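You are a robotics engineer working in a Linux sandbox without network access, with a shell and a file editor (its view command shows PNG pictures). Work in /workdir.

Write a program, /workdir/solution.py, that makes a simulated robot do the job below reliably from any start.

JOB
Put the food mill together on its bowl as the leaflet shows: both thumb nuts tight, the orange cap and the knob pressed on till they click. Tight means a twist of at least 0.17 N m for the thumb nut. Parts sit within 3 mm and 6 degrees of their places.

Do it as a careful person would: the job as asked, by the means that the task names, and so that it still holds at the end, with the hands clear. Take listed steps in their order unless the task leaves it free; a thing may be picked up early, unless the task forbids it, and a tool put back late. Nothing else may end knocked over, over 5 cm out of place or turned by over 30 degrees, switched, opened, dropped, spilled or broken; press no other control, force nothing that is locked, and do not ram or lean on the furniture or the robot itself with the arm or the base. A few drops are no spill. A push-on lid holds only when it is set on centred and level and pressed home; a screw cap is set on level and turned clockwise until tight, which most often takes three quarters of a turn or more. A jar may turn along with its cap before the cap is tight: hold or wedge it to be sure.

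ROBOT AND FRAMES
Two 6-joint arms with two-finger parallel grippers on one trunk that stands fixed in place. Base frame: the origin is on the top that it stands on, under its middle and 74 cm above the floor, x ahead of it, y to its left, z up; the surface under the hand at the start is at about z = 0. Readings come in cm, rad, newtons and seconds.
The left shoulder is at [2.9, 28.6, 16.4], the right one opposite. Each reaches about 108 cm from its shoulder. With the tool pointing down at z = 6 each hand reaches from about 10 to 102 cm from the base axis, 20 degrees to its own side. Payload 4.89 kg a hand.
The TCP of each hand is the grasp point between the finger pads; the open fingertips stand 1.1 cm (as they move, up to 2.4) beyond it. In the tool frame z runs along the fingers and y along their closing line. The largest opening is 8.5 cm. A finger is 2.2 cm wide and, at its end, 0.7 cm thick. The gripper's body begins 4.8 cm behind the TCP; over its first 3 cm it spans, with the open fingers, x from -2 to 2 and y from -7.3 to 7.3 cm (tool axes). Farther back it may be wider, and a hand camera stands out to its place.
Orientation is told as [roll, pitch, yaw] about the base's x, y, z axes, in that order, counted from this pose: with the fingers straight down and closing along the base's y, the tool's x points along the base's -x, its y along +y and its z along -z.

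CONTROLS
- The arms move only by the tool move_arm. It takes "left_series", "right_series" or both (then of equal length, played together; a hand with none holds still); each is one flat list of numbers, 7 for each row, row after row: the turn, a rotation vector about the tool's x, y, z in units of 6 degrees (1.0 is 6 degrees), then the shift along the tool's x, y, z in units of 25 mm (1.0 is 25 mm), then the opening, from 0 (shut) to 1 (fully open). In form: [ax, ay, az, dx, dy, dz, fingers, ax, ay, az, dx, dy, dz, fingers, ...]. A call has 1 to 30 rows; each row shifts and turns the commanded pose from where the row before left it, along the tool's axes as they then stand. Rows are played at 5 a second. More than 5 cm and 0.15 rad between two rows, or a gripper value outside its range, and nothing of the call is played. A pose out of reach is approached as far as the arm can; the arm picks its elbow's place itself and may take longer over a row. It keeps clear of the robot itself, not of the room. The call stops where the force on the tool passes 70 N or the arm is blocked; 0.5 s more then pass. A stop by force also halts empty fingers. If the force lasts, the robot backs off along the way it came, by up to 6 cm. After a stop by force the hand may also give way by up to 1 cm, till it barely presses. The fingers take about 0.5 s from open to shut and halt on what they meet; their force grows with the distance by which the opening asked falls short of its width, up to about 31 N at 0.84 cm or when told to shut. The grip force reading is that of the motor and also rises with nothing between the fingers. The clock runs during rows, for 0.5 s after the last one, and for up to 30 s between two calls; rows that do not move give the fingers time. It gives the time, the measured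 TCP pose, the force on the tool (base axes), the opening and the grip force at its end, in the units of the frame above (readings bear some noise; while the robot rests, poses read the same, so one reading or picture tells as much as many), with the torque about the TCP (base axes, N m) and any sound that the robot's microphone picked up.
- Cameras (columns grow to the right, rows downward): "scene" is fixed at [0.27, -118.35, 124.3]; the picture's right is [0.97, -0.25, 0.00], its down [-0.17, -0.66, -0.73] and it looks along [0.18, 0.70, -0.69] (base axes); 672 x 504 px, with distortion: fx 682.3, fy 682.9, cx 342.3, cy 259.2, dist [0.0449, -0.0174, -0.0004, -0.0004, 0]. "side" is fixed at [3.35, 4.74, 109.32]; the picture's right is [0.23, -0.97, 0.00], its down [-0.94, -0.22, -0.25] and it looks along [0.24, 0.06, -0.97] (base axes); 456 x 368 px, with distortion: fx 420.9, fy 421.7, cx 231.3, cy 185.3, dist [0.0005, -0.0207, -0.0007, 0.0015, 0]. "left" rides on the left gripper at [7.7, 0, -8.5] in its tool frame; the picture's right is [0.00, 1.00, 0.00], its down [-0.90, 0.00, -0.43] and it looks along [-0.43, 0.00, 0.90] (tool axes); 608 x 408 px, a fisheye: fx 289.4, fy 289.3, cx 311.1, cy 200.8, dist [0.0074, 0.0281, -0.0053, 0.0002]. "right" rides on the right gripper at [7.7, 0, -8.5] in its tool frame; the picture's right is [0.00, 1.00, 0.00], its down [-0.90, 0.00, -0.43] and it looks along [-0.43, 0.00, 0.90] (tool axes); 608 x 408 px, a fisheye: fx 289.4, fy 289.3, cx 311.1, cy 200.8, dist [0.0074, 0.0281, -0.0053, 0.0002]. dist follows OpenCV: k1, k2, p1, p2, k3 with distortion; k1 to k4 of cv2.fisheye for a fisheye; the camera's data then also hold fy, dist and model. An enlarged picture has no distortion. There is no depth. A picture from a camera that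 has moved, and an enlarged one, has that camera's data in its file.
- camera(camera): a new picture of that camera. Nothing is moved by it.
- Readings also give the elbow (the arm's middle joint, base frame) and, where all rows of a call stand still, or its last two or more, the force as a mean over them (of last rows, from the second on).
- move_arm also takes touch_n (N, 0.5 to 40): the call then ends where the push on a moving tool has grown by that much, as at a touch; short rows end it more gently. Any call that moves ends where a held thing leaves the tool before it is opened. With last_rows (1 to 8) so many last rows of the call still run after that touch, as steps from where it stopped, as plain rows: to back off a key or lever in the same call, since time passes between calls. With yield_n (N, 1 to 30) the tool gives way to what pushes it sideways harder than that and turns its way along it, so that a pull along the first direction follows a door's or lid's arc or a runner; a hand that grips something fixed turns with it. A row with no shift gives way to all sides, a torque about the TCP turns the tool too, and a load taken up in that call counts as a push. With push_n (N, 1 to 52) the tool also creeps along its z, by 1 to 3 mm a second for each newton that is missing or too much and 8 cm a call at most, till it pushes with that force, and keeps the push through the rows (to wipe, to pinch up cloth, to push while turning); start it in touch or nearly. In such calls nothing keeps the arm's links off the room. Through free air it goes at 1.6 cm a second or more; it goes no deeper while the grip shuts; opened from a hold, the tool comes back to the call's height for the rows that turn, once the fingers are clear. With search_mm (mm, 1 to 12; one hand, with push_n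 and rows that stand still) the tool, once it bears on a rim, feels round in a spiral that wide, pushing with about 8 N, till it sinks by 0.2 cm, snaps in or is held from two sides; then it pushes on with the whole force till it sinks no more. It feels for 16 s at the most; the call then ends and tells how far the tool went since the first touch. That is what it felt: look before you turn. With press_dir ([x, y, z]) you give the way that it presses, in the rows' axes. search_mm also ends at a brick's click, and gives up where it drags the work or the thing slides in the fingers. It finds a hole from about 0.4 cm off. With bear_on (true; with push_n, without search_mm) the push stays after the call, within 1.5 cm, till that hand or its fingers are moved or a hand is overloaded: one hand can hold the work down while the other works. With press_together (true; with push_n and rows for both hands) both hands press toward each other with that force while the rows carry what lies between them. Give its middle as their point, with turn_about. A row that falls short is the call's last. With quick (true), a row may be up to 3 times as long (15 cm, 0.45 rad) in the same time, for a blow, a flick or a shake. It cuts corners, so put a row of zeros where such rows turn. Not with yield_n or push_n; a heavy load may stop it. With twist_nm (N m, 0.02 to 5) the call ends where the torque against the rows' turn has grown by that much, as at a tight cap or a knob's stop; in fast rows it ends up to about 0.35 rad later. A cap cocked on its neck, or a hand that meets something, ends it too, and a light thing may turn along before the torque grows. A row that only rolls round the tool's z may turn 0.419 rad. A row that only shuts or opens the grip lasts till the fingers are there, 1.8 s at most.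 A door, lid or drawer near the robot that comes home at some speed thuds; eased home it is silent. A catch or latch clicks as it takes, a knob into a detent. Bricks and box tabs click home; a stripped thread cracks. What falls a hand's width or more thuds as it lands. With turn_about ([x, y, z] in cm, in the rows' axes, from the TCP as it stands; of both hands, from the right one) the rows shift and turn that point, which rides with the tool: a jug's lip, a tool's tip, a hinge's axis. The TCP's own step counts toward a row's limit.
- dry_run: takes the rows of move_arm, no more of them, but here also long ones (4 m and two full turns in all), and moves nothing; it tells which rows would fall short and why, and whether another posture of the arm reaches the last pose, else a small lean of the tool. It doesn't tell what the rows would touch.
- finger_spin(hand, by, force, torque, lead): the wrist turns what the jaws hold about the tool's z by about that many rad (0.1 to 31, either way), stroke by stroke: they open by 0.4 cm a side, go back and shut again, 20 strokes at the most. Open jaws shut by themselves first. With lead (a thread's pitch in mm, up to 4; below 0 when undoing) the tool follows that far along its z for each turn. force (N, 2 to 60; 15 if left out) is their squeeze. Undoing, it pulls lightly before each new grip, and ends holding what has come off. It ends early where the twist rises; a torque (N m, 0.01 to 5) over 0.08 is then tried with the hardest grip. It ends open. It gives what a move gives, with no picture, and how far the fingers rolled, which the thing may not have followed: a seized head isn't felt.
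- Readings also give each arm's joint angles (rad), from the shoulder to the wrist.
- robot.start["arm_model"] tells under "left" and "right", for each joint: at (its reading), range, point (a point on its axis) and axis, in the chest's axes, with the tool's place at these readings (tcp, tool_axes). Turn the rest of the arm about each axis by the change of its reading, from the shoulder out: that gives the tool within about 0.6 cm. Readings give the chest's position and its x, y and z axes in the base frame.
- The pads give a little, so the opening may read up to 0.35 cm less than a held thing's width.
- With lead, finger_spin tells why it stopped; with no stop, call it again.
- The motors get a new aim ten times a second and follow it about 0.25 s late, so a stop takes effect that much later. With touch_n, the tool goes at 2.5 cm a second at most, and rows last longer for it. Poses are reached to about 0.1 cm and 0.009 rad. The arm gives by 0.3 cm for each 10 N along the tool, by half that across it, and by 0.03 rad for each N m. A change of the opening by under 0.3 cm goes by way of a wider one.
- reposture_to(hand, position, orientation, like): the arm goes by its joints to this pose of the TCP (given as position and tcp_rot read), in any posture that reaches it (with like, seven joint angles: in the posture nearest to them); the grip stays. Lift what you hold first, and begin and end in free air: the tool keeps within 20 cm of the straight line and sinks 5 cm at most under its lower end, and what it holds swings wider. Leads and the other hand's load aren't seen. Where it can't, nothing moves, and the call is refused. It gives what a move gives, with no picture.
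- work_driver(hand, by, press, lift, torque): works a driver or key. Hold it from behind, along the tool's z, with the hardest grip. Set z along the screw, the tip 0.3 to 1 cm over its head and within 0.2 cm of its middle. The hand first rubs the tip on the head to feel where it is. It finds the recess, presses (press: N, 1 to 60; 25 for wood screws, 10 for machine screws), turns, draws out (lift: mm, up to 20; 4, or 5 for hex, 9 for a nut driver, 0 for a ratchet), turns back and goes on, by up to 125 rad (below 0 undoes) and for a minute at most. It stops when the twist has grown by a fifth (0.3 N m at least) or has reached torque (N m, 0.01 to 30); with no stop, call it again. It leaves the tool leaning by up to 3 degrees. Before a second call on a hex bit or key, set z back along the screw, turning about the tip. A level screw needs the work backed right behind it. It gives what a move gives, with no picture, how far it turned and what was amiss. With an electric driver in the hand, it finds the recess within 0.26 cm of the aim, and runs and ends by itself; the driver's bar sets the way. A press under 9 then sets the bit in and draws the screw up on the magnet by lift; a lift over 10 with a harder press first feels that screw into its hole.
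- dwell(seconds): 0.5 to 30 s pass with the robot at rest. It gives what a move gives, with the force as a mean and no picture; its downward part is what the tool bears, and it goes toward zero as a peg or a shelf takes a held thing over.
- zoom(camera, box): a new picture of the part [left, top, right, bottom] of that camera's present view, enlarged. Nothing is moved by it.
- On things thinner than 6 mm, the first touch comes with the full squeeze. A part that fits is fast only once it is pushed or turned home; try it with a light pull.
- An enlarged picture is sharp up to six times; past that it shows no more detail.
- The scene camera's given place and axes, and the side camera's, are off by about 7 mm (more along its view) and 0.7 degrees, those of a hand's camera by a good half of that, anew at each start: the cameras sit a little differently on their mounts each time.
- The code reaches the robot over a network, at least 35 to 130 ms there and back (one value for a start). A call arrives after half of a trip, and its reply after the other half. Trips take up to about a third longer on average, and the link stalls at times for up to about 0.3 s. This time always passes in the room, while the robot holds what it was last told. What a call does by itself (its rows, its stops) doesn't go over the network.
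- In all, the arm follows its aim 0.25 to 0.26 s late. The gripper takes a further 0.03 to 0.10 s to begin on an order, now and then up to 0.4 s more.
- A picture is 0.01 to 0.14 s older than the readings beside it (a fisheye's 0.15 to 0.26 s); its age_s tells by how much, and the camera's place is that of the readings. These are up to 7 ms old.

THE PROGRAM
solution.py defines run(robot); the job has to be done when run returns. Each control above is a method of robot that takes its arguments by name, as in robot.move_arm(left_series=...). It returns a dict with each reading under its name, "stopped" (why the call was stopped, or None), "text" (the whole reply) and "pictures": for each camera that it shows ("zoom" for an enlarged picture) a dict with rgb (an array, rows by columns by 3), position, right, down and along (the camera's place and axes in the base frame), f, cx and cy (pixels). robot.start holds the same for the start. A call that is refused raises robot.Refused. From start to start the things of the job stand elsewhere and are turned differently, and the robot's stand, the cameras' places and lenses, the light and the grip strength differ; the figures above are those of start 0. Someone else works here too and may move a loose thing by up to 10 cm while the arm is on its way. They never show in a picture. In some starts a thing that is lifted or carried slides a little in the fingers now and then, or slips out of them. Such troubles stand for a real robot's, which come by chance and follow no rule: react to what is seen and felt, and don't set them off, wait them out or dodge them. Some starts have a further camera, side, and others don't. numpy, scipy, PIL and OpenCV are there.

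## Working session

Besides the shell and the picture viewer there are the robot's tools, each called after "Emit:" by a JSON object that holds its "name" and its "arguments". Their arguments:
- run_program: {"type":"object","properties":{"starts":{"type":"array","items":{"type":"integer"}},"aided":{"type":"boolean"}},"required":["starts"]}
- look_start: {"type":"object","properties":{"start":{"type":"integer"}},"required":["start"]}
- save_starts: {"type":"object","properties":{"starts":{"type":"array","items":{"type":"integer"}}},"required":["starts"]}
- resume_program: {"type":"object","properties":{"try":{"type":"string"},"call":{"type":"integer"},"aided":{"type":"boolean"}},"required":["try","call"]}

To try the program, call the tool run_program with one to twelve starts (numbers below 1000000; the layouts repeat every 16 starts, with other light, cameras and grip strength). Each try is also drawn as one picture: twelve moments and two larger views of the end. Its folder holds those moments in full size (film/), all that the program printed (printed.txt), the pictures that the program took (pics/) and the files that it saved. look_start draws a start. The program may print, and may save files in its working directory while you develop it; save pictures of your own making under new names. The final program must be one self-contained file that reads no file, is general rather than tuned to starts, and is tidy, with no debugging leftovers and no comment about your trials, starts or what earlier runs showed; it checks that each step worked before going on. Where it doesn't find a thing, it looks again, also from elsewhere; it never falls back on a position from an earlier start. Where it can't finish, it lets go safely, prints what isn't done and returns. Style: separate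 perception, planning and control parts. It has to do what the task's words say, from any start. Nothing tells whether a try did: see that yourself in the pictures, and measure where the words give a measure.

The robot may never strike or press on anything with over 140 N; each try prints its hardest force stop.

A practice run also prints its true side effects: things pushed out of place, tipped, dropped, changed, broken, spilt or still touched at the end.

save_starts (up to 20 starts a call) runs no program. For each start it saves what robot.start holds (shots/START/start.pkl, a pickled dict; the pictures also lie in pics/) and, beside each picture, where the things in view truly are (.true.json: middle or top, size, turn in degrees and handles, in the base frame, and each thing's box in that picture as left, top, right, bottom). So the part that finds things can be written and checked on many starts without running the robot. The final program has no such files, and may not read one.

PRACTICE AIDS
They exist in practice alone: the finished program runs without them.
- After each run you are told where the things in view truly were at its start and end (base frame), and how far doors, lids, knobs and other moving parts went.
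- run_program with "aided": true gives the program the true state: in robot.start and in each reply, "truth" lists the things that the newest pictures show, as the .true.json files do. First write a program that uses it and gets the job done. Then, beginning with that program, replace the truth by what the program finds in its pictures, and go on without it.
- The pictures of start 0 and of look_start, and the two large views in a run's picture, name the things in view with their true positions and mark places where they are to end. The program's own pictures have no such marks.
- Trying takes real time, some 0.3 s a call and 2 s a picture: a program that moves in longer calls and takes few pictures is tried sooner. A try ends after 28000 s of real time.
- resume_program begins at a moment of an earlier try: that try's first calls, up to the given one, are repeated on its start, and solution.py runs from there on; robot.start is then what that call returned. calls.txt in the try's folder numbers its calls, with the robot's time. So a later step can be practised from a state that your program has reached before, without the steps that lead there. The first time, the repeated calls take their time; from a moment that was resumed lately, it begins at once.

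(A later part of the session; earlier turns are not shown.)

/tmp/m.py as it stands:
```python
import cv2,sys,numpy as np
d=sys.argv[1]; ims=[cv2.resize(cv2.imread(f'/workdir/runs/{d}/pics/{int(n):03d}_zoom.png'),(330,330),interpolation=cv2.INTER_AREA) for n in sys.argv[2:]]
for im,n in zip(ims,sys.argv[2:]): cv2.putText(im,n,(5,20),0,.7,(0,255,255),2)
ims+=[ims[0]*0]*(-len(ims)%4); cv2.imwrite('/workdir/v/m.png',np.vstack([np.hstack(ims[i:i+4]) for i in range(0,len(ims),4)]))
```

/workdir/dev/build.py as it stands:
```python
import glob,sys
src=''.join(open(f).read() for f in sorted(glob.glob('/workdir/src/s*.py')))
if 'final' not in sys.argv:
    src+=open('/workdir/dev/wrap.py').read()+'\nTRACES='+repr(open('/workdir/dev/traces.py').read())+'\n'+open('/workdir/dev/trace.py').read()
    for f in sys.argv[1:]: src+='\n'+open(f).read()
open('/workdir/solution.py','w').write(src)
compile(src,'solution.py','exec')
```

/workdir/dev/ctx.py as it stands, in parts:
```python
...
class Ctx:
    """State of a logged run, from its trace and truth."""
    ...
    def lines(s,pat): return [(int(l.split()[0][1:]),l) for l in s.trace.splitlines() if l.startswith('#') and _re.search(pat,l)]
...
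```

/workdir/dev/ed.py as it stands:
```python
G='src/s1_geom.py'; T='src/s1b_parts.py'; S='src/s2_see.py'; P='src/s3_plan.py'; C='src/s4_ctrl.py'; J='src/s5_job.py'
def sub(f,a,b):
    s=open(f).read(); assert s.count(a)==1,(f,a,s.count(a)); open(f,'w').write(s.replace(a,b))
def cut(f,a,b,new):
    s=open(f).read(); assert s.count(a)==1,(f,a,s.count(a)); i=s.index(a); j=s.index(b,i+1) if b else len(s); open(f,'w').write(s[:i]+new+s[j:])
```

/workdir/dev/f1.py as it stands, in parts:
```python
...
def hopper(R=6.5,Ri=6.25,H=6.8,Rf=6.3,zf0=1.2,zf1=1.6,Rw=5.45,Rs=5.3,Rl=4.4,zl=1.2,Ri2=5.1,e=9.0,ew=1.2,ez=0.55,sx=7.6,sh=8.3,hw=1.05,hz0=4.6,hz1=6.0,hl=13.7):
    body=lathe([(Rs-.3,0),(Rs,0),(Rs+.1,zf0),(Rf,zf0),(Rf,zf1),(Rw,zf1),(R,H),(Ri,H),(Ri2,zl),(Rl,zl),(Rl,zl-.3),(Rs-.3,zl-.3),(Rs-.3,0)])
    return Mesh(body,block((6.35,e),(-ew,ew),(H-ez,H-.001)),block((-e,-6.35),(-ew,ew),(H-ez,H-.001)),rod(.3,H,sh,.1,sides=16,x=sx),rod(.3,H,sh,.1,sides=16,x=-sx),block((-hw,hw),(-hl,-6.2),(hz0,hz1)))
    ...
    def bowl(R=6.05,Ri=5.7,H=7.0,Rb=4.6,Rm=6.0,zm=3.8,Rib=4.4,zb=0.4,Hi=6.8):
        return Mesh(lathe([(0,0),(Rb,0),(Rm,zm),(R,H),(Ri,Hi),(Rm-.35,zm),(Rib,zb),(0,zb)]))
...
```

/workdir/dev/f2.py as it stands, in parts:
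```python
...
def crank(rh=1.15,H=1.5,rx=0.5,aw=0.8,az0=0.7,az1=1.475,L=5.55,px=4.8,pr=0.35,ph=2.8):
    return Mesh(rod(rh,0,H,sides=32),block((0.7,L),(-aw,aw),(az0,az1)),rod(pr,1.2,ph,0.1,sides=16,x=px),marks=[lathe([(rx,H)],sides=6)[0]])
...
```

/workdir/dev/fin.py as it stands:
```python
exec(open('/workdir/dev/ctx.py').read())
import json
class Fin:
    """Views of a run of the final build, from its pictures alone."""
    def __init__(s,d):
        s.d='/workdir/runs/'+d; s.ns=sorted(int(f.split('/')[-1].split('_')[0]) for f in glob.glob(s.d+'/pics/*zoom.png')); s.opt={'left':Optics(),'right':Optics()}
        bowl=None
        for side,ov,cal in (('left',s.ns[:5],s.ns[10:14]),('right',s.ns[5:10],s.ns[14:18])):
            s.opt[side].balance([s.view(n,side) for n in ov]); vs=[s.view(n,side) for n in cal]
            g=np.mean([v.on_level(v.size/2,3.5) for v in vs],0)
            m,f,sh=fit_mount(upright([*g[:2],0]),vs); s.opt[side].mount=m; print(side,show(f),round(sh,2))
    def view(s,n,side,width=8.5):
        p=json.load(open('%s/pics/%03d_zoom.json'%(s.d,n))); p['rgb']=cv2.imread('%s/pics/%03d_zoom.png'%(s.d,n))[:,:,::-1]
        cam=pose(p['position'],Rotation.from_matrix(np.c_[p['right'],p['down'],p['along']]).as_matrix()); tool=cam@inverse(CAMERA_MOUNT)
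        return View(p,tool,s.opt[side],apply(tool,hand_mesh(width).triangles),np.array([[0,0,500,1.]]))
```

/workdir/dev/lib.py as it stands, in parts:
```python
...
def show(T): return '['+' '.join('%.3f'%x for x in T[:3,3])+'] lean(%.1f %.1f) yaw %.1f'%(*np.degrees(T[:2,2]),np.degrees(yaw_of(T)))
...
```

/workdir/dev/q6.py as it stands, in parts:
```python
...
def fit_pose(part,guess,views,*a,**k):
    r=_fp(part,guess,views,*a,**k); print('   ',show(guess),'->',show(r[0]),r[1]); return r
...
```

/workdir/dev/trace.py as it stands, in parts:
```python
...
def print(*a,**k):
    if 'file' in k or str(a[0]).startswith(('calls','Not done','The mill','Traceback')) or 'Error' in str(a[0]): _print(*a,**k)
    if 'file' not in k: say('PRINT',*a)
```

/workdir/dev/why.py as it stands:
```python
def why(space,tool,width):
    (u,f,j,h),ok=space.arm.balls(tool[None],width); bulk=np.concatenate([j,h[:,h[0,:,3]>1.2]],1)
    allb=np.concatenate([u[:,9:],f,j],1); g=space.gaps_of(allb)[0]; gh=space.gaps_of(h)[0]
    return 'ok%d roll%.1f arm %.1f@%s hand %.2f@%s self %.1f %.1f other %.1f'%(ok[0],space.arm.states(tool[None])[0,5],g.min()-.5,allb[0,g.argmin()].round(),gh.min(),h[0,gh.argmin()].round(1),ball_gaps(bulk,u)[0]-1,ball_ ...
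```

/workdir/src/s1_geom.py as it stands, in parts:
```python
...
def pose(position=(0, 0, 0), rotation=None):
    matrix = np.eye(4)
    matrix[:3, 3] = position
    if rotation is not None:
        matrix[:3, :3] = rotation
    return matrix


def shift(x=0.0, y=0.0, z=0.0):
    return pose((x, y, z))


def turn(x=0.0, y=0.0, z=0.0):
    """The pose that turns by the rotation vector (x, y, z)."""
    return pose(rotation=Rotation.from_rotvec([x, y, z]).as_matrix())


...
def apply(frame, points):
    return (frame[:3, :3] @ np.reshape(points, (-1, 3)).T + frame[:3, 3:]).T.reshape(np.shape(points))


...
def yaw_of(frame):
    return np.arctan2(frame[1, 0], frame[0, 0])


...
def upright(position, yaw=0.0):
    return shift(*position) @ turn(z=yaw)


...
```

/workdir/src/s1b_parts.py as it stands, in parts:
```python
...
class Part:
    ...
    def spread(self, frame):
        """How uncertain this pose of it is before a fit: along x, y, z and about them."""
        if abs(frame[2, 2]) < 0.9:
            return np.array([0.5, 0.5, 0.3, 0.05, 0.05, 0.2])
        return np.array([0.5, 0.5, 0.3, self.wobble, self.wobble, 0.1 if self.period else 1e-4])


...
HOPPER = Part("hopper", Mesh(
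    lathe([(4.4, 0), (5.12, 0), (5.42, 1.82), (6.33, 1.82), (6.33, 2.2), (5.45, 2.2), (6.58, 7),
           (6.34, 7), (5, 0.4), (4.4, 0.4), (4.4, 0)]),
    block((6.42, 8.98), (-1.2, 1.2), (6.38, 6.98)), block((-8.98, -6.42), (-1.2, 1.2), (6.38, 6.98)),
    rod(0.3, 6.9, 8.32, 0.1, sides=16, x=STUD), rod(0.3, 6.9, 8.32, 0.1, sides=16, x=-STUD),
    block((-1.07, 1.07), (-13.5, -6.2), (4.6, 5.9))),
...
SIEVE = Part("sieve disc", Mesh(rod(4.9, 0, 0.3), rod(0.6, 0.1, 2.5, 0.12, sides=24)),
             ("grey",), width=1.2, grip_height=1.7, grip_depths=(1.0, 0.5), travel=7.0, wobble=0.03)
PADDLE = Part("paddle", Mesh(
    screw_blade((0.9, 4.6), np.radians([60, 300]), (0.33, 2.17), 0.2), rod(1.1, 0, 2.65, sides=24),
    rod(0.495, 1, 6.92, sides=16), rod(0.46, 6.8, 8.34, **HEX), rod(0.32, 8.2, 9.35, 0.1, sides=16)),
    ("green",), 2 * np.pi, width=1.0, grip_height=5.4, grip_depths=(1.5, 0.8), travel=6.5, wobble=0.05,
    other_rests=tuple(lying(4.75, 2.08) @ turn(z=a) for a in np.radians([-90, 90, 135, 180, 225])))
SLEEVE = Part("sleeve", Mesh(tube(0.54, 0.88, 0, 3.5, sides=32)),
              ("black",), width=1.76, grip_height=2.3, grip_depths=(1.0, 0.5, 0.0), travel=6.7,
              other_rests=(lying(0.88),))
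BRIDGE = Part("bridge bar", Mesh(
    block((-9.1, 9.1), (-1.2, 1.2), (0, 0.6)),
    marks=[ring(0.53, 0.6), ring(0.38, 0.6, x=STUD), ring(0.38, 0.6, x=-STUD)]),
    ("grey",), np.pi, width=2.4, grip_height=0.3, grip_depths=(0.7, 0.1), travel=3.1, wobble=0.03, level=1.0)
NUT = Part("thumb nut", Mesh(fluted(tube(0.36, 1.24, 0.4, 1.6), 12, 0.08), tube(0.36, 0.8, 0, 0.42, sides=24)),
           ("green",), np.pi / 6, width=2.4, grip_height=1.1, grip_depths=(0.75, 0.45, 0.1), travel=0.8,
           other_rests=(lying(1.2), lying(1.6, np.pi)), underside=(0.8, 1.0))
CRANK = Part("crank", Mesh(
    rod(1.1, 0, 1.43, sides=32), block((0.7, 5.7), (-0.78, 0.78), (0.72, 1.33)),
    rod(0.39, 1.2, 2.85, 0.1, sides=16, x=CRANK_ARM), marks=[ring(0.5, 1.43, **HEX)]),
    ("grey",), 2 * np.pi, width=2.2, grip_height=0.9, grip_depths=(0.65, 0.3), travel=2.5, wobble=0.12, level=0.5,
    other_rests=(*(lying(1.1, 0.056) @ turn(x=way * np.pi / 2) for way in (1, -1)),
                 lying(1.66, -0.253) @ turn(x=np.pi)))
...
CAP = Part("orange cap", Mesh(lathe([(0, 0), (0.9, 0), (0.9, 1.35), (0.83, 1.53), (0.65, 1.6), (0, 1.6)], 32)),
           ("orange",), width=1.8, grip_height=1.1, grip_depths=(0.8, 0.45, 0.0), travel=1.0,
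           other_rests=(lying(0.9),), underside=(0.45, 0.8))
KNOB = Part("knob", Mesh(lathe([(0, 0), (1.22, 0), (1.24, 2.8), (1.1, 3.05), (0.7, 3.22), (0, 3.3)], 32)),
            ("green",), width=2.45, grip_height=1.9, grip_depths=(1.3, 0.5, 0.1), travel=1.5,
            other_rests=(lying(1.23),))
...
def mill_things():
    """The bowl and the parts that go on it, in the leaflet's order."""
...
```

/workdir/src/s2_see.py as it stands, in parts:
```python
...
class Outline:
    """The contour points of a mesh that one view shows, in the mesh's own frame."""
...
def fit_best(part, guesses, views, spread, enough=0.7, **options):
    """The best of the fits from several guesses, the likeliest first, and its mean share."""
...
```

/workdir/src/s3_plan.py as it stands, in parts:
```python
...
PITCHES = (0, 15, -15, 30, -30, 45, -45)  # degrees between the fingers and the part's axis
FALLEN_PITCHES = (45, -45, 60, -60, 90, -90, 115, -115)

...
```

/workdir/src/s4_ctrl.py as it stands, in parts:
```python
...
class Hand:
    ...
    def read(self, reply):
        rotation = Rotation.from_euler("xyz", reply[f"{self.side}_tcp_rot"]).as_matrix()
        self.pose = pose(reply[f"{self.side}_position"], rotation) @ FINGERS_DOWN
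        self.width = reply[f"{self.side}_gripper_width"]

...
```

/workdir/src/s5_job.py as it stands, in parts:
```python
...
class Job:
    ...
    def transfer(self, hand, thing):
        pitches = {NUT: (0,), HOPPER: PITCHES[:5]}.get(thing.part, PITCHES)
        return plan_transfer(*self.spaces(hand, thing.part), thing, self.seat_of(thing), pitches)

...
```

View /workdir/v/m.png

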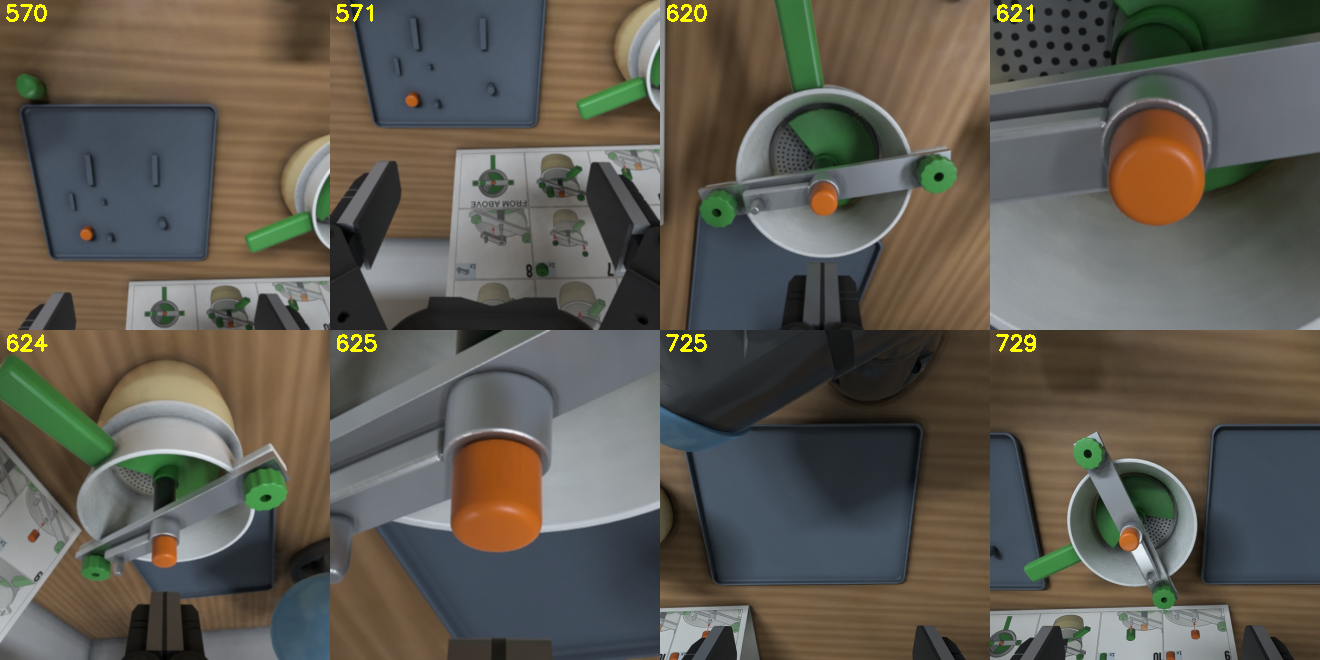

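```bash
cd /workdir; cmp solution.py runs/040_start110/solution.py && echo "solution.py is the version of batch 040"
```

```text
solution.py is the version of batch 040
```

```bash
cd /workdir; cat dev/ctx.py; cat > /tmp/b105.py <<'E'
exec(open('/workdir/dev/fin.py').read())
F=Fin('040_start105')
things=mill_things(); bowl,hopper=things[:2]; crank,cap,knob=things[-3:]
bowl.pose=upright((26.2,9.58,0)); hopper.pose=upright((26.2,9.58,5.2),np.radians(24.9))
for t in things[2:-1]: t.pose=t.host.pose@t.seat
vs=[F.view(n,'right',0) for n in (620,624)]
others=[t for t in things[:-1] if t is not hopper]
f,s=fit_best(HOPPER,[hopper.pose],vs,HOPPER.spread(hopper.pose),.6,reach=.8,others=others); print('inspect',show(f),s)
v=F.view(648,'right',2.4); K=upright((30.6,11.4,18.75))
v.screen=np.concatenate([v.screen,apply(K,KNOB.mesh.triangles)])
for dx,dy in ((0,0),(.05,0),(-.05,0),(0,.05),(0,-.05)):
    g=shift(dx,dy)@upright((*f[:2,3],5.2),yaw_of(f))
    h,s=fit_pose(HOPPER,g,[v],[.5,.5,1e-3,1e-3,1e-3,.05],.6,others,basis=pose(g[:3,3])); print(show(h),s,len(Outline(HOPPER.mesh,h,v,others).points))
v=F.view(771,'right',2.4); print('771',len(Outline(HOPPER.mesh,g,v,others).points))
v=F.view(649,'right',2.4); v.screen=np.concatenate([v.screen,apply(K,KNOB.mesh.triangles)])
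crank.pose=upright((26.224,9.58,12.85),np.radians(24.1))@turn(y=.06)
h,s=fit_pose(CRANK,crank.pose,[v],[.15,.15,1e-3,1e-3,1e-3,1e-3],.25,[t for t in things[:-1] if t is not crank]); print('crank',show(h),s,len(Outline(CRANK.mesh,h,v).points))
E
OMP_NUM_THREADS=1 python3 /tmp/b105.py
```

```text
exec(open('/workdir/dev/lib.py').read()); exec(open('/workdir/dev/why.py').read())
import re as _re, os
class Ctx:
    """State of a logged run, from its trace and truth."""
    def __init__(s,run,start):
        s.d=glob.glob('/workdir/runs/%03d_start%d'%(run,start))[0]; s.log=loadlog(s.d); s.trace=open(s.d+'/trace.txt').read(); s.start=start
        s.rb=Replay(s.log); s.job=Job(s.rb); s.b=b=s.job.bench
        for side,v in _re.findall(r'calibrate\((\w+),\.\) -> None (d\[.*?\] r\[.*?\])',s.trace):
            x=list(map(float,_re.findall(r'-?\d+\.\d+',v))); getattr(b,side).optics.mount=CAMERA_MOUNT@shift(*x[:3])@turn(*np.radians(x[3:]))
        s.zooms=[i for i,(n,k,r) in enumerate(s.log) if n=='zoom']
        ov=[s.view(i) for i in s.zooms[:10]]
        for h in b.hands: h.optics.balance([v for v in ov if v.optics is h.optics])
        b.room.measure(ov); b.room.clutter=0; b.room.right=-46
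    def at(s,i):
        r=next(r for n,k,r in s.log[i::-1] if 'time' in r)
        for h in s.b.hands: h.read(r); h.opening=h.width
        return r
    def view(s,i):
        s.at(i); n,k,r=s.log[i]; s.rb.reply=r; return getattr(s.b,k['camera']).look((30,0,0),5,pause=0)
    def views(s,a,b): return [s.view(i) for i in s.zooms if a<=i<=b]
    def truth(s,i):
        tr={}
        for n,k,r in s.log[:i+1]:
            for name in {t['name'] for t in r.get('truth') or []}: 
                new=[t for t in r['truth'] if t['name']==name]
                if name=='thumb nut' and len(new)==1 and len(tr.get(name,[]))==2:
                    old=tr[name]; new.append(max(old,key=lambda t:np.linalg.norm(np.subtract(t['centre'],new[0]['centre']))))
                tr[name]=new
        return tr
    def place(s,i):
        tr=s.truth(i); s.at(i)
        for t in s.b.things+s.b.trays:
            ps=[tpose(x) for n,xs in tr.items() if NAMES.get(n) is t.part for x in xs]
            t.pose=ps[-1 if t is s.b.things[7] else 0] if ps else None
        s.b.hopper.seated=s.b.hopper.pose[2,3]>4
    def lines(s,pat): return [(int(l.split()[0][1:]),l) for l in s.trace.splitlines() if l.startswith('#') and _re.search(pat,l)]
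def save(ims,name,cols=4,size=400):
    ims=[cv2.resize(np.ascontiguousarray(im),(size,size),interpolation=cv2.INTER_AREA) for im in ims]; ims+=[ims[0]*0]*(-len(ims)%cols)
    cv2.imwrite('/workdir/v/'+name+'.png',np.vstack([np.hstack(ims[i:i+cols]) for i in range(0,len(ims),cols)]))
left [26.129 9.647 -0.002] lean(0.0 0.0) yaw 0.0 0.78
right [26.213 9.553 0.011] lean(0.0 0.0) yaw 0.0 0.72
inspect [26.208 9.529 5.227] lean(-0.0 0.4) yaw 24.8 0.6368101886480595
[26.053 9.782 5.200] lean(-0.0 0.0) yaw 28.7 [0.513] 49
[26.423 9.626 5.200] lean(0.0 0.0) yaw 24.6 [0.522] 42
[26.097 9.792 5.200] lean(-0.0 0.0) yaw 28.9 [0.498] 50
[26.247 9.554 5.200] lean(0.0 -0.0) yaw 26.6 [0.703] 43
[26.170 9.554 5.200] lean(-0.0 0.0) yaw 29.7 [0.53] 46
771 201
crank [26.276 9.532 12.850] lean(3.1 1.4) yaw 24.1 [0.601] 27
```

```bash
cd /workdir; ls runs/040_start107/pics | grep png | sed -n 28,70p | tr '\n' ' '; awk '{print $1":"$2":"substr($4,1,2)}' runs/040_start107/calls.txt | sed -n 95,190p | tr '\n' ' '; ls -d runs/*/log.pkl | cut -d/ -f2 | cut -d_ -f1 | uniq -c | tr '\n' ' '
```

```text
094_zoom.png 098_zoom.png 100_zoom.png 110_zoom.png 114_zoom.png 117_zoom.png 121_zoom.png 125_zoom.png 136_zoom.png 139_zoom.png 140_zoom.png 143_zoom.png 144_zoom.png 149_zoom.png 152_zoom.png 153_zoom.png 156_zoom.png 157_zoom.png 163_zoom.png 166_zoom.png 171_zoom.png 174_zoom.png 178_zoom.png 185_zoom.png 189_zoom.png 191_zoom.png 201_zoom.png 202_zoom.png 205_zoom.png 206_zoom.png 211_zoom.png 212_zoom.png 215_zoom.png 219_zoom.png 226_zoom.png 229_zoom.png 231_zoom.png 232_zoom.png 243_zoom.png 244_zoom.png 248_zoom.png 249_zoom.png 252_zoom.png 95:151.4:zo 96:154.5:mo 97:155.6:dw 98:155.7:zo 99:160.8:mo 100:161.8:dw 101:161.9:zo 102:165.4:mo 103:166.8:mo 104:167.8:dw 105:167.9:zo 106:169.8:mo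 107:170.8:mo 108:172.2:mo 109:173.4:mo 110:174.2:mo 111:177.2:mo 112:179.0:mo 113:180.0:dw 114:180.1:zo 115:181.3:mo 116:182.6:dw 117:182.7:zo 118:182.8:zo 119:185.0:mo 120:186.1:dw 121:186.1:zo 122:186.2:zo 123:188.4:mo 124:189.6:mo 125:190.7:dw 126:190.7:zo 127:191.9:mo 128:193.0:dw 129:193.1:zo 130:193.2:zo 131:195.4:mo 132:196.5:dw 133:196.5:zo 134:196.6:zo 135:198.8:mo 136:211.5:mo 137:212.6:dw 138:212.7:zo 139:215.3:mo 140:216.4:dw 141:216.5:zo 142:220.3:mo 143:225.4:mo 144:226.5:dw 145:226.6:zo 146:229.1:mo 147:230.1:dw 148:230.2:zo 149:232.2:mo 150:234.2:mo 151:235.3:dw 152:235.3:zo 153:237.3:mo 154:238.3:mo 155:239.7:mo 156:241.1:mo 157:242.2:dw 158:242.4:zo 159:251.7:mo 160:252.8:dw 161:252.8:zo 162:253.9:dw 163:254.0:zo 164:255.1:mo 165:256.0:mo 166:257.2:mo 167:263.4:mo 168:264.9:mo 169:266.1:mo 170:268.0:mo 171:269.0:dw 172:269.1:zo 173:269.2:zo 174:272.8:mo 175:273.9:dw 176:274.0:zo 177:274.1:zo 178:279.7:mo 179:282.8:mo 180:283.8:dw 181:283.9:zo 182:284.0:zo 183:286.7:mo 184:287.7:dw 185:287.8:zo 186:290.0:mo 187:292.2:mo 188:293.3:dw 189:293.4:zo 190:296.8:mo       1 008       1 009       1 010       1 011       1 012       1 013       1 014       1 015       1 016       1 017       1 018       1 019       1 020       1 021       1 022       4 023      12 024       1 025      12 029      12 030       1 031      12 032       6 033      12 034       1 035      10 036       6 039 
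```

```bash
cd /workdir; cat > /tmp/gl.py <<'E'
exec(open('/workdir/dev/ctx.py').read())
import sys
PARTS={p.name:p for p in (SIEVE,PADDLE,SLEEVE,BRIDGE,NUT,CRANK,CAP,KNOB)}
for d in sorted(glob.glob('/workdir/runs/0%s_*'%sys.argv[1])):
    run,start=map(int,_re.findall(r'(\d+)_start(\d+)',d)[0])
    try: c=Ctx(run,start)
    except Exception as e: print('skip',d,e); continue
    wl=c.lines('watch_load')
    for i,l in c.lines(r' glance\(\w+,\(0 0 6\)'):
        side=_re.search(r'glance\((\w+)',l)[1]; hand=getattr(c.b,side)
        w=[x for j,x in wl if j<=i][-1]; m=_re.search(r'held \[(.*?)\] lean\(.*?\) yaw (\S+)',w)
        name=[_re.search(r'> put_on\((.*?)\)',x)[1] for j,x in c.lines(r'> put_on') if j<=i][-1]
        if not m or name not in PARTS: continue
        held=upright(list(map(float,m[1].split())),np.radians(float(m[2])))
        m=_re.search(r'hopper \[(.*?)\] lean\(.*?\) yaw (\S+)(.*)',l); H=upright(list(map(float,m[1].split())),np.radians(float(m[2])))
        v=c.view(i); v.screen=np.concatenate([v.screen,apply(held,PARTS[name].mesh.triangles)])
        n=len(Outline(HOPPER.mesh,H,v).points)
        print(n,run,start,i,name,'pitch %.0f'%np.degrees(np.arcsin(v.tool[2,0])),m[3],flush=True)
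E
(OMP_NUM_THREADS=1 python3 /tmp/gl.py 30 > /tmp/gl30.txt 2>&1; OMP_NUM_THREADS=1 python3 /tmp/gl.py 39 > /tmp/gl39.txt 2>&1; OMP_NUM_THREADS=1 python3 /tmp/gl.py 34 > /tmp/gl34.txt 2>&1) & (OMP_NUM_THREADS=1 python3 /tmp/gl.py 32 > /tmp/gl32.txt 2>&1; OMP_NUM_THREADS=1 python3 /tmp/gl.py 29 > /tmp/gl29.txt 2>&1); wait; cat /tmp/gl??.txt | wc -l; cat /tmp/gl??.txt | sort -n | head -50; cat /tmp/gl??.txt | sort -n | awk 'NR%25==0{printf "%s ",$1}'; python3 /tmp/m.py 040_start107 117 121 125 139 140 171 174 185
```

```text
102
skip /workdir/runs/029_start18 the bench is not in view
skip /workdir/runs/029_start19 the bench is not in view
skip /workdir/runs/029_start20 the bench is not in view
skip /workdir/runs/029_start21 the bench is not in view
skip /workdir/runs/029_start22 the bench is not in view
skip /workdir/runs/029_start23 the bench is not in view
skip /workdir/runs/029_start24 the bench is not in view
skip /workdir/runs/029_start25 the bench is not in view
skip /workdir/runs/029_start26 the bench is not in view
skip /workdir/runs/029_start27 the bench is not in view
skip /workdir/runs/029_start28 the bench is not in view
skip /workdir/runs/029_start29 the bench is not in view
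skip /workdir/runs/030_start48 the bench is not in view
skip /workdir/runs/030_start49 the bench is not in view
skip /workdir/runs/030_start50 the bench is not in view
skip /workdir/runs/030_start51 the bench is not in view
skip /workdir/runs/030_start52 the bench is not in view
skip /workdir/runs/030_start53 the bench is not in view
skip /workdir/runs/030_start54 the bench is not in view
skip /workdir/runs/030_start55 the bench is not in view
skip /workdir/runs/030_start56 the bench is not in view
skip /workdir/runs/030_start57 the bench is not in view
skip /workdir/runs/030_start58 the bench is not in view
skip /workdir/runs/030_start59 the bench is not in view
skip /workdir/runs/032_start48 the bench is not in view
skip /workdir/runs/032_start49 the bench is not in view
skip /workdir/runs/032_start51 the bench is not in view
skip /workdir/runs/032_start52 the bench is not in view
skip /workdir/runs/032_start55 the bench is not in view
skip /workdir/runs/032_start56 the bench is not in view
skip /workdir/runs/032_start57 the bench is not in view
skip /workdir/runs/032_start58 the bench is not in view
skip /workdir/runs/032_start60 the bench is not in view
skip /workdir/runs/032_start61 the bench is not in view
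skip /workdir/runs/032_start62 the bench is not in view
skip /workdir/runs/032_start63 the bench is not in view
skip /workdir/runs/034_start64 the bench is not in view
skip /workdir/runs/034_start65 the bench is not in view
skip /workdir/runs/034_start66 the bench is not in view
skip /workdir/runs/034_start67 the bench is not in view
skip /workdir/runs/034_start68 the bench is not in view
skip /workdir/runs/034_start69 the bench is not in view
skip /workdir/runs/034_start70 the bench is not in view
skip /workdir/runs/034_start71 the bench is not in view
skip /workdir/runs/034_start72 the bench is not in view
skip /workdir/runs/034_start73 the bench is not in view
skip /workdir/runs/034_start74 the bench is not in view
skip /workdir/runs/034_start75 the bench is not in view
197 39 56 118 sieve disc pitch 15  err[0.00 -0.07 -0.04] dyaw 0.0 tilt 0.0 sc0.67
230 39 48 120 sieve disc pitch 0  err[0.02 -0.03 -0.04] dyaw -0.4 tilt 0.0 sc0.69
skip 230 375 508 
```

View /workdir/v/m.png

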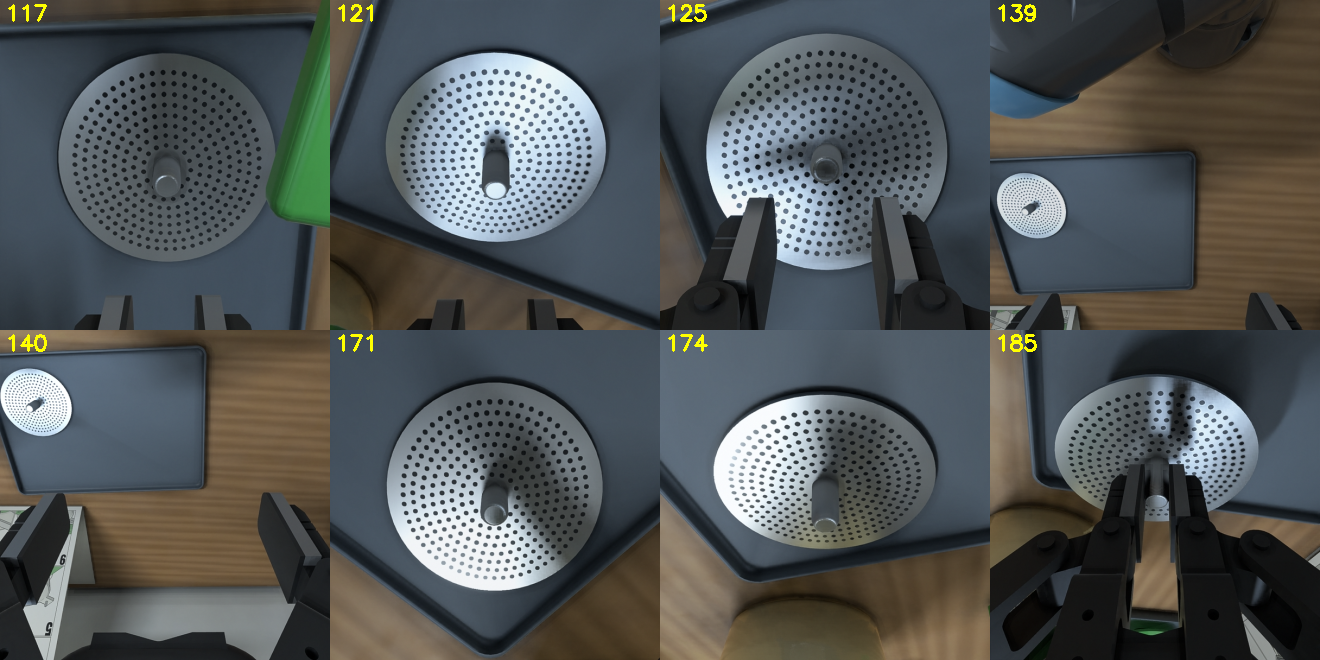

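```bash
cd /workdir; python3 - <<'E'
s=open('/tmp/gl.py').read()
s=s.replace("import sys\n","import sys\nRoom.measure=lambda s,v:None\n")
s=s.replace("n=len(Outline(HOPPER.mesh,H,v).points)","""ts=mill_things(); ts[0].pose=upright((*H[:2,3],0)); ts[1].pose=H; k=[t.part.name for t in ts].index(name)
        for t in ts[2:k]: t.pose=t.host.pose@t.seat@turn(z=np.pi*(t.part is PADDLE)*0)
        n=len(Outline(HOPPER.mesh,H,v,[ts[0],*ts[2:k]]).points)""")
open('/tmp/gl.py','w').write(s)
E
(OMP_NUM_THREADS=1 python3 /tmp/gl.py 30 > /tmp/gl30.txt 2>&1; OMP_NUM_THREADS=1 python3 /tmp/gl.py 39 > /tmp/gl39.txt 2>&1; OMP_NUM_THREADS=1 python3 /tmp/gl.py 34 > /tmp/gl34.txt 2>&1) & (OMP_NUM_THREADS=1 python3 /tmp/gl.py 32 > /tmp/gl32.txt 2>&1; OMP_NUM_THREADS=1 python3 /tmp/gl.py 29 > /tmp/gl29.txt 2>&1); wait; cat /tmp/gl??.txt | wc -l; cat /tmp/gl??.txt | sort -n | head -44; cat /tmp/gl??.txt | sort -n | awk 'NR%25==0{printf "%s ",$1}'; echo; cat /tmp/gl??.txt | grep -o "[a-z ]* pitch -\?[0-9]*" | sed 's/pitch -0/pitch 0/' | awk '{p=$NF; $NF=int((p+(p<0?-7:7))/15)*15; print}' | sort | uniq -c
```

```text
260
13 34 72 715 knob pitch 45  sc0.64
25 32 56 552 knob pitch 45  err[0.19 -0.16 -0.04] dyaw -0.2 tilt 0.0 sc0.68
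41 34 73 598 knob pitch 45  sc0.73
47 32 57 546 knob pitch 45  err[0.03 -0.02 -0.04] dyaw 0.1 tilt 0.0 sc0.63
124 32 49 505 knob pitch 30  err[-0.01 0.05 -0.04] dyaw -0.4 tilt 0.0 sc0.68
130 34 65 485 knob pitch 30  sc0.71
140 32 52 281 bridge bar pitch -0  err[0.02 -0.00 -0.04] dyaw -0.1 tilt 0.0 sc0.67
141 32 56 293 bridge bar pitch 0  err[-0.02 -0.07 -0.04] dyaw -0.4 tilt 0.0 sc0.66
141 34 71 238 bridge bar pitch -0  sc0.69
141 39 49 481 knob pitch 30  err[0.02 0.06 -0.04] dyaw 0.1 tilt 0.0 sc0.74
142 34 68 241 bridge bar pitch 0  sc0.67
143 32 60 241 bridge bar pitch -0  err[0.01 -0.07 -0.04] dyaw -0.5 tilt 0.0 sc0.64
143 34 64 238 bridge bar pitch 0  sc0.67
143 34 69 234 bridge bar pitch -0  sc0.69
143 34 74 233 bridge bar pitch 0  sc0.74
144 32 51 234 bridge bar pitch -0  err[0.00 0.02 -0.04] dyaw 0.4 tilt 0.0 sc0.68
144 32 57 237 bridge bar pitch -0  err[0.00 -0.08 -0.04] dyaw -0.2 tilt 0.0 sc0.63
144 34 65 232 bridge bar pitch 0  sc0.70
144 34 73 280 bridge bar pitch -0  sc0.68
145 34 66 247 bridge bar pitch 0  sc0.68
146 32 58 248 bridge bar pitch -0  err[0.04 0.05 -0.04] dyaw -0.7 tilt 0.0 sc0.74
146 32 61 239 bridge bar pitch -0  err[-0.05 -0.02 -0.04] dyaw -0.5 tilt 0.0 sc0.73
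146 32 62 278 bridge bar pitch 0  err[0.03 0.03 -0.04] dyaw -0.3 tilt 0.0 sc0.70
147 34 70 268 bridge bar pitch -0  sc0.69
148 34 67 278 bridge bar pitch -0  sc0.69
148 34 72 358 bridge bar pitch 0  sc0.63
149 32 52 537 knob pitch 0  err[0.01 -0.03 -0.04] dyaw 0.2 tilt 0.0 sc0.66
149 34 68 496 knob pitch 0  sc0.68
149 34 75 252 bridge bar pitch -0  sc0.66
150 32 49 246 bridge bar pitch -0  err[-0.05 0.01 -0.04] dyaw 0.6 tilt 0.0 sc0.70
151 32 55 236 bridge bar pitch -0  err[-0.01 -0.01 -0.04] dyaw 0.0 tilt 0.0 sc0.68
153 34 69 464 knob pitch 15  sc0.73
154 32 58 501 orange cap pitch 1  err[0.01 0.08 -0.04] dyaw 0.0 tilt 0.0 sc0.74
154 32 61 506 knob pitch 15  err[0.01 -0.05 -0.04] dyaw -0.3 tilt 0.0 sc0.67
154 32 63 236 bridge bar pitch -0  err[-0.00 0.01 -0.04] dyaw -0.3 tilt 0.0 sc0.68
157 34 71 477 orange cap pitch -0  sc0.74
157 39 49 445 orange cap pitch 30  err[0.01 0.06 -0.04] dyaw 0.6 tilt 0.0 sc0.72
158 32 48 284 bridge bar pitch -0  err[0.05 0.08 -0.04] dyaw -0.5 tilt 0.0 sc0.72
160 34 65 398 crank pitch -0  sc0.72
161 34 72 636 crank pitch 0  sc0.69
162 34 68 410 crank pitch 0  sc0.68
162 39 49 235 bridge bar pitch -0  err[-0.02 0.05 -0.04] dyaw -0.0 tilt 0.0 sc0.70
162 39 54 305 bridge bar pitch -0  err[0.00 0.05 -0.04] dyaw 0.7 tilt 0.0 sc0.67
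163 32 56 473 crank pitch -0  err[-0.05 -0.03 -0.04] dyaw -0.3 tilt 0.0 sc0.67
148 169 180 201 212 222 235 252 267 292 
     30 bridge bar pitch 0
      3 crank pitch -15
      3 crank pitch -30
     13 crank pitch 0
      9 crank pitch 15
      3 knob pitch -15
      1 knob pitch -30
     10 knob pitch 0
      6 knob pitch 15
      3 knob pitch 30
      4 knob pitch 45
      3 orange cap pitch -15
      5 orange cap pitch -30
     16 orange cap pitch 0
      2 orange cap pitch 15
      1 orange cap pitch 30
      4 paddle pitch -15
      1 paddle pitch -30
     22 paddle pitch 0
      3 paddle pitch 15
     25 sieve disc pitch 0
      5 sieve disc pitch 15
     12 sleeve pitch -15
      2 sleeve pitch -30
     12 sleeve pitch 0
      3 sleeve pitch 15
      1 sleeve pitch 30
     58 thumb nut pitch 0
```

```bash
cd /workdir; python3 - <<'E'
exec(open('dev/ed.py').read())
sub(J,"        pitches = {NUT: (0,), HOPPER: PITCHES[:5]}.get(thing.part, PITCHES)\n","        pitches = (0,) if thing.part is NUT else FITTING_PITCHES\n")
sub(P,"FALLEN_PITCHES = (45,","FITTING_PITCHES = PITCHES[:5]  # with more, the hand can hide the mill from its own camera\nFALLEN_PITCHES = (45,")
E
diff -r src src_bak_040; head -c 1800 dev/sim.py; echo; (OMP_NUM_THREADS=1 timeout 520 python3 dev/sim.py 1 0 0 8 9 0 1 2 3 4 5 > /tmp/simA.txt 2>&1 &  OMP_NUM_THREADS=1 timeout 520 python3 dev/sim.py 2 0 0 9 8 6 7 10 11 12 13 14 15 > /tmp/simB.txt 2>&1; wait); tail -30 /tmp/simA.txt /tmp/simB.txt 2>/dev/null || (tail -n 30 /tmp/simA.txt; tail -n 30 /tmp/simB.txt)
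```

```text
diff -r src/s3_plan.py src_bak_040/s3_plan.py
303d302
< FITTING_PITCHES = PITCHES[:5]  # with more, the hand can hide the mill from its own camera
diff -r src/s5_job.py src_bak_040/s5_job.py
439c439
<         pitches = (0,) if thing.part is NUT else FITTING_PITCHES
---
>         pitches = {NUT: (0,), HOPPER: PITCHES[:5]}.get(thing.part, PITCHES)
"""Kinematic stand-in for the robot with perfect perception, to test the planner and the logic."""
exec(open('/workdir/dev/plan1.py').read().split('if __name__')[0]); exec(open('/workdir/dev/why.py').read())
import traceback,os
NL=int(os.environ.get('NL',14))
class W: pass
def near(part,frame):
    m=apply(frame,part.mesh.middle); c=[t for t in W.true if t.part.name==part.name]
    t=min(c,key=lambda t:np.linalg.norm(t.middle-m)); return t,np.linalg.norm(t.middle-m)
def like(t,guess):
    """true pose, with the symmetry nearest to the guess"""
    p=t.part.period or 0.02; ks=[t.pose@turn(z=k) for k in np.arange(0,6.28,p)]
    return min(ks,key=lambda f:np.abs(f-guess).sum())
def noisy(f,part,s=0.04): return shift(*W.rng.normal(size=3)*s)@f
def fit_pose(part,guess,views,spread,reach=.4,others=(),basis=None):
    t,d=near(part,guess)
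    return (noisy(like(t,guess),part),np.full(len(views),.8)) if d<1.3 else (guess,np.full(len(views),.1))
def fit_mount(bowl,views): return CAMERA_MOUNT,W.true[0].pose.copy(),.8
class Search:
    def __init__(s,views,room,known=(),floor=0,thorough=0): s.known=list(known); s.floor=floor
    def candidates(s,part,n): return [(.8,noisy(t.pose,part)) for t in W.true if t.part is part and np.linalg.norm(t.middle-n)<3]
    def agreement(s,*a): return .9
    def find(s,things,near_=None):
        used=[near(k.part,k.pose)[0] for k in s.known]
        for th in things:
            c=[t for t in W.true if t.part is th.part and t not in used and t.raised==(s.floor>0)]
            th.pose=noisy(c[0].pose,th.part,.12) if c else None; used+=c[:1]
Room.measure=lambda s,v:s.__dict__.update(back=W.room.back,left=W.room.left,leaflet=W.room.leaflet)
Optics.balance=lambda s,v:None
class V: pass
def look(h,point,radius,pause=.5,at_load=False):
    v=V(); v.tool
== 8/1 calls 530 pics 147 rows 2105 cpu 42 right 0
  
== 9/1 calls 558 pics 153 rows 2365 cpu 27 right 20
  
== 0/1 calls 519 pics 146 rows 1882 cpu 33 left 170
  slow route 7
  
== 1/1 calls 518 pics 145 rows 1903 cpu 19 left 160
  
== 2/1 calls 510 pics 142 rows 1914 cpu 58 right -20
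  slow route 5
  
== 3/1 calls 501 pics 142 rows 1764 cpu 21 left 170
  
== 4/1 calls 527 pics 142 rows 2093 cpu 40 right 10
  
== 5/1 calls 499 pics 141 rows 1801 cpu 18 left 160
  
== 9/2 calls 559 pics 153 rows 2389 cpu 28 right 20
  
== 8/2 calls 528 pics 145 rows 2111 cpu 42 right 0
  
== 6/2 calls 517 pics 145 rows 1877 cpu 24 left 160
  
== 7/2 calls 499 pics 141 rows 1748 cpu 18 left 180
  
== 10/2 calls 538 pics 149 rows 1932 cpu 20 left 160
  
== 11/2 calls 501 pics 142 rows 1833 cpu 38 left 170
  slow route 5
  
== 12/2 calls 567 pics 153 rows 2169 cpu 51 right -45
  HIT -0.5 ['run', 'get_bearings', 'line'] left ok1 roll-0.0 arm 2.5@[ 2. 28. 30.  5.] hand -0.50@[50.1 27.2 41.5  3.2] self 25.1 10.8 other 17.5
  
== 13/2 calls 552 pics 149 rows 2219 cpu 31 right -10
  
== 14/2 calls 499 pics 139 rows 1836 cpu 44 left 180
  slow route 7
  
== 15/2 calls 546 pics 148 rows 2075 cpu 30 left 170
  
```

```bash
cd /workdir; python3 dev/build.py final; awk 'length>120' solution.py | wc -l; diff solution.py /tmp/solution_040.py
```

```text
0
1158d1157
< FITTING_PITCHES = PITCHES[:5]  # with more, the hand can hide the mill from its own camera
1978c1977
<         pitches = (0,) if thing.part is NUT else FITTING_PITCHES
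---
>         pitches = {NUT: (0,), HOPPER: PITCHES[:5]}.get(thing.part, PITCHES)
```

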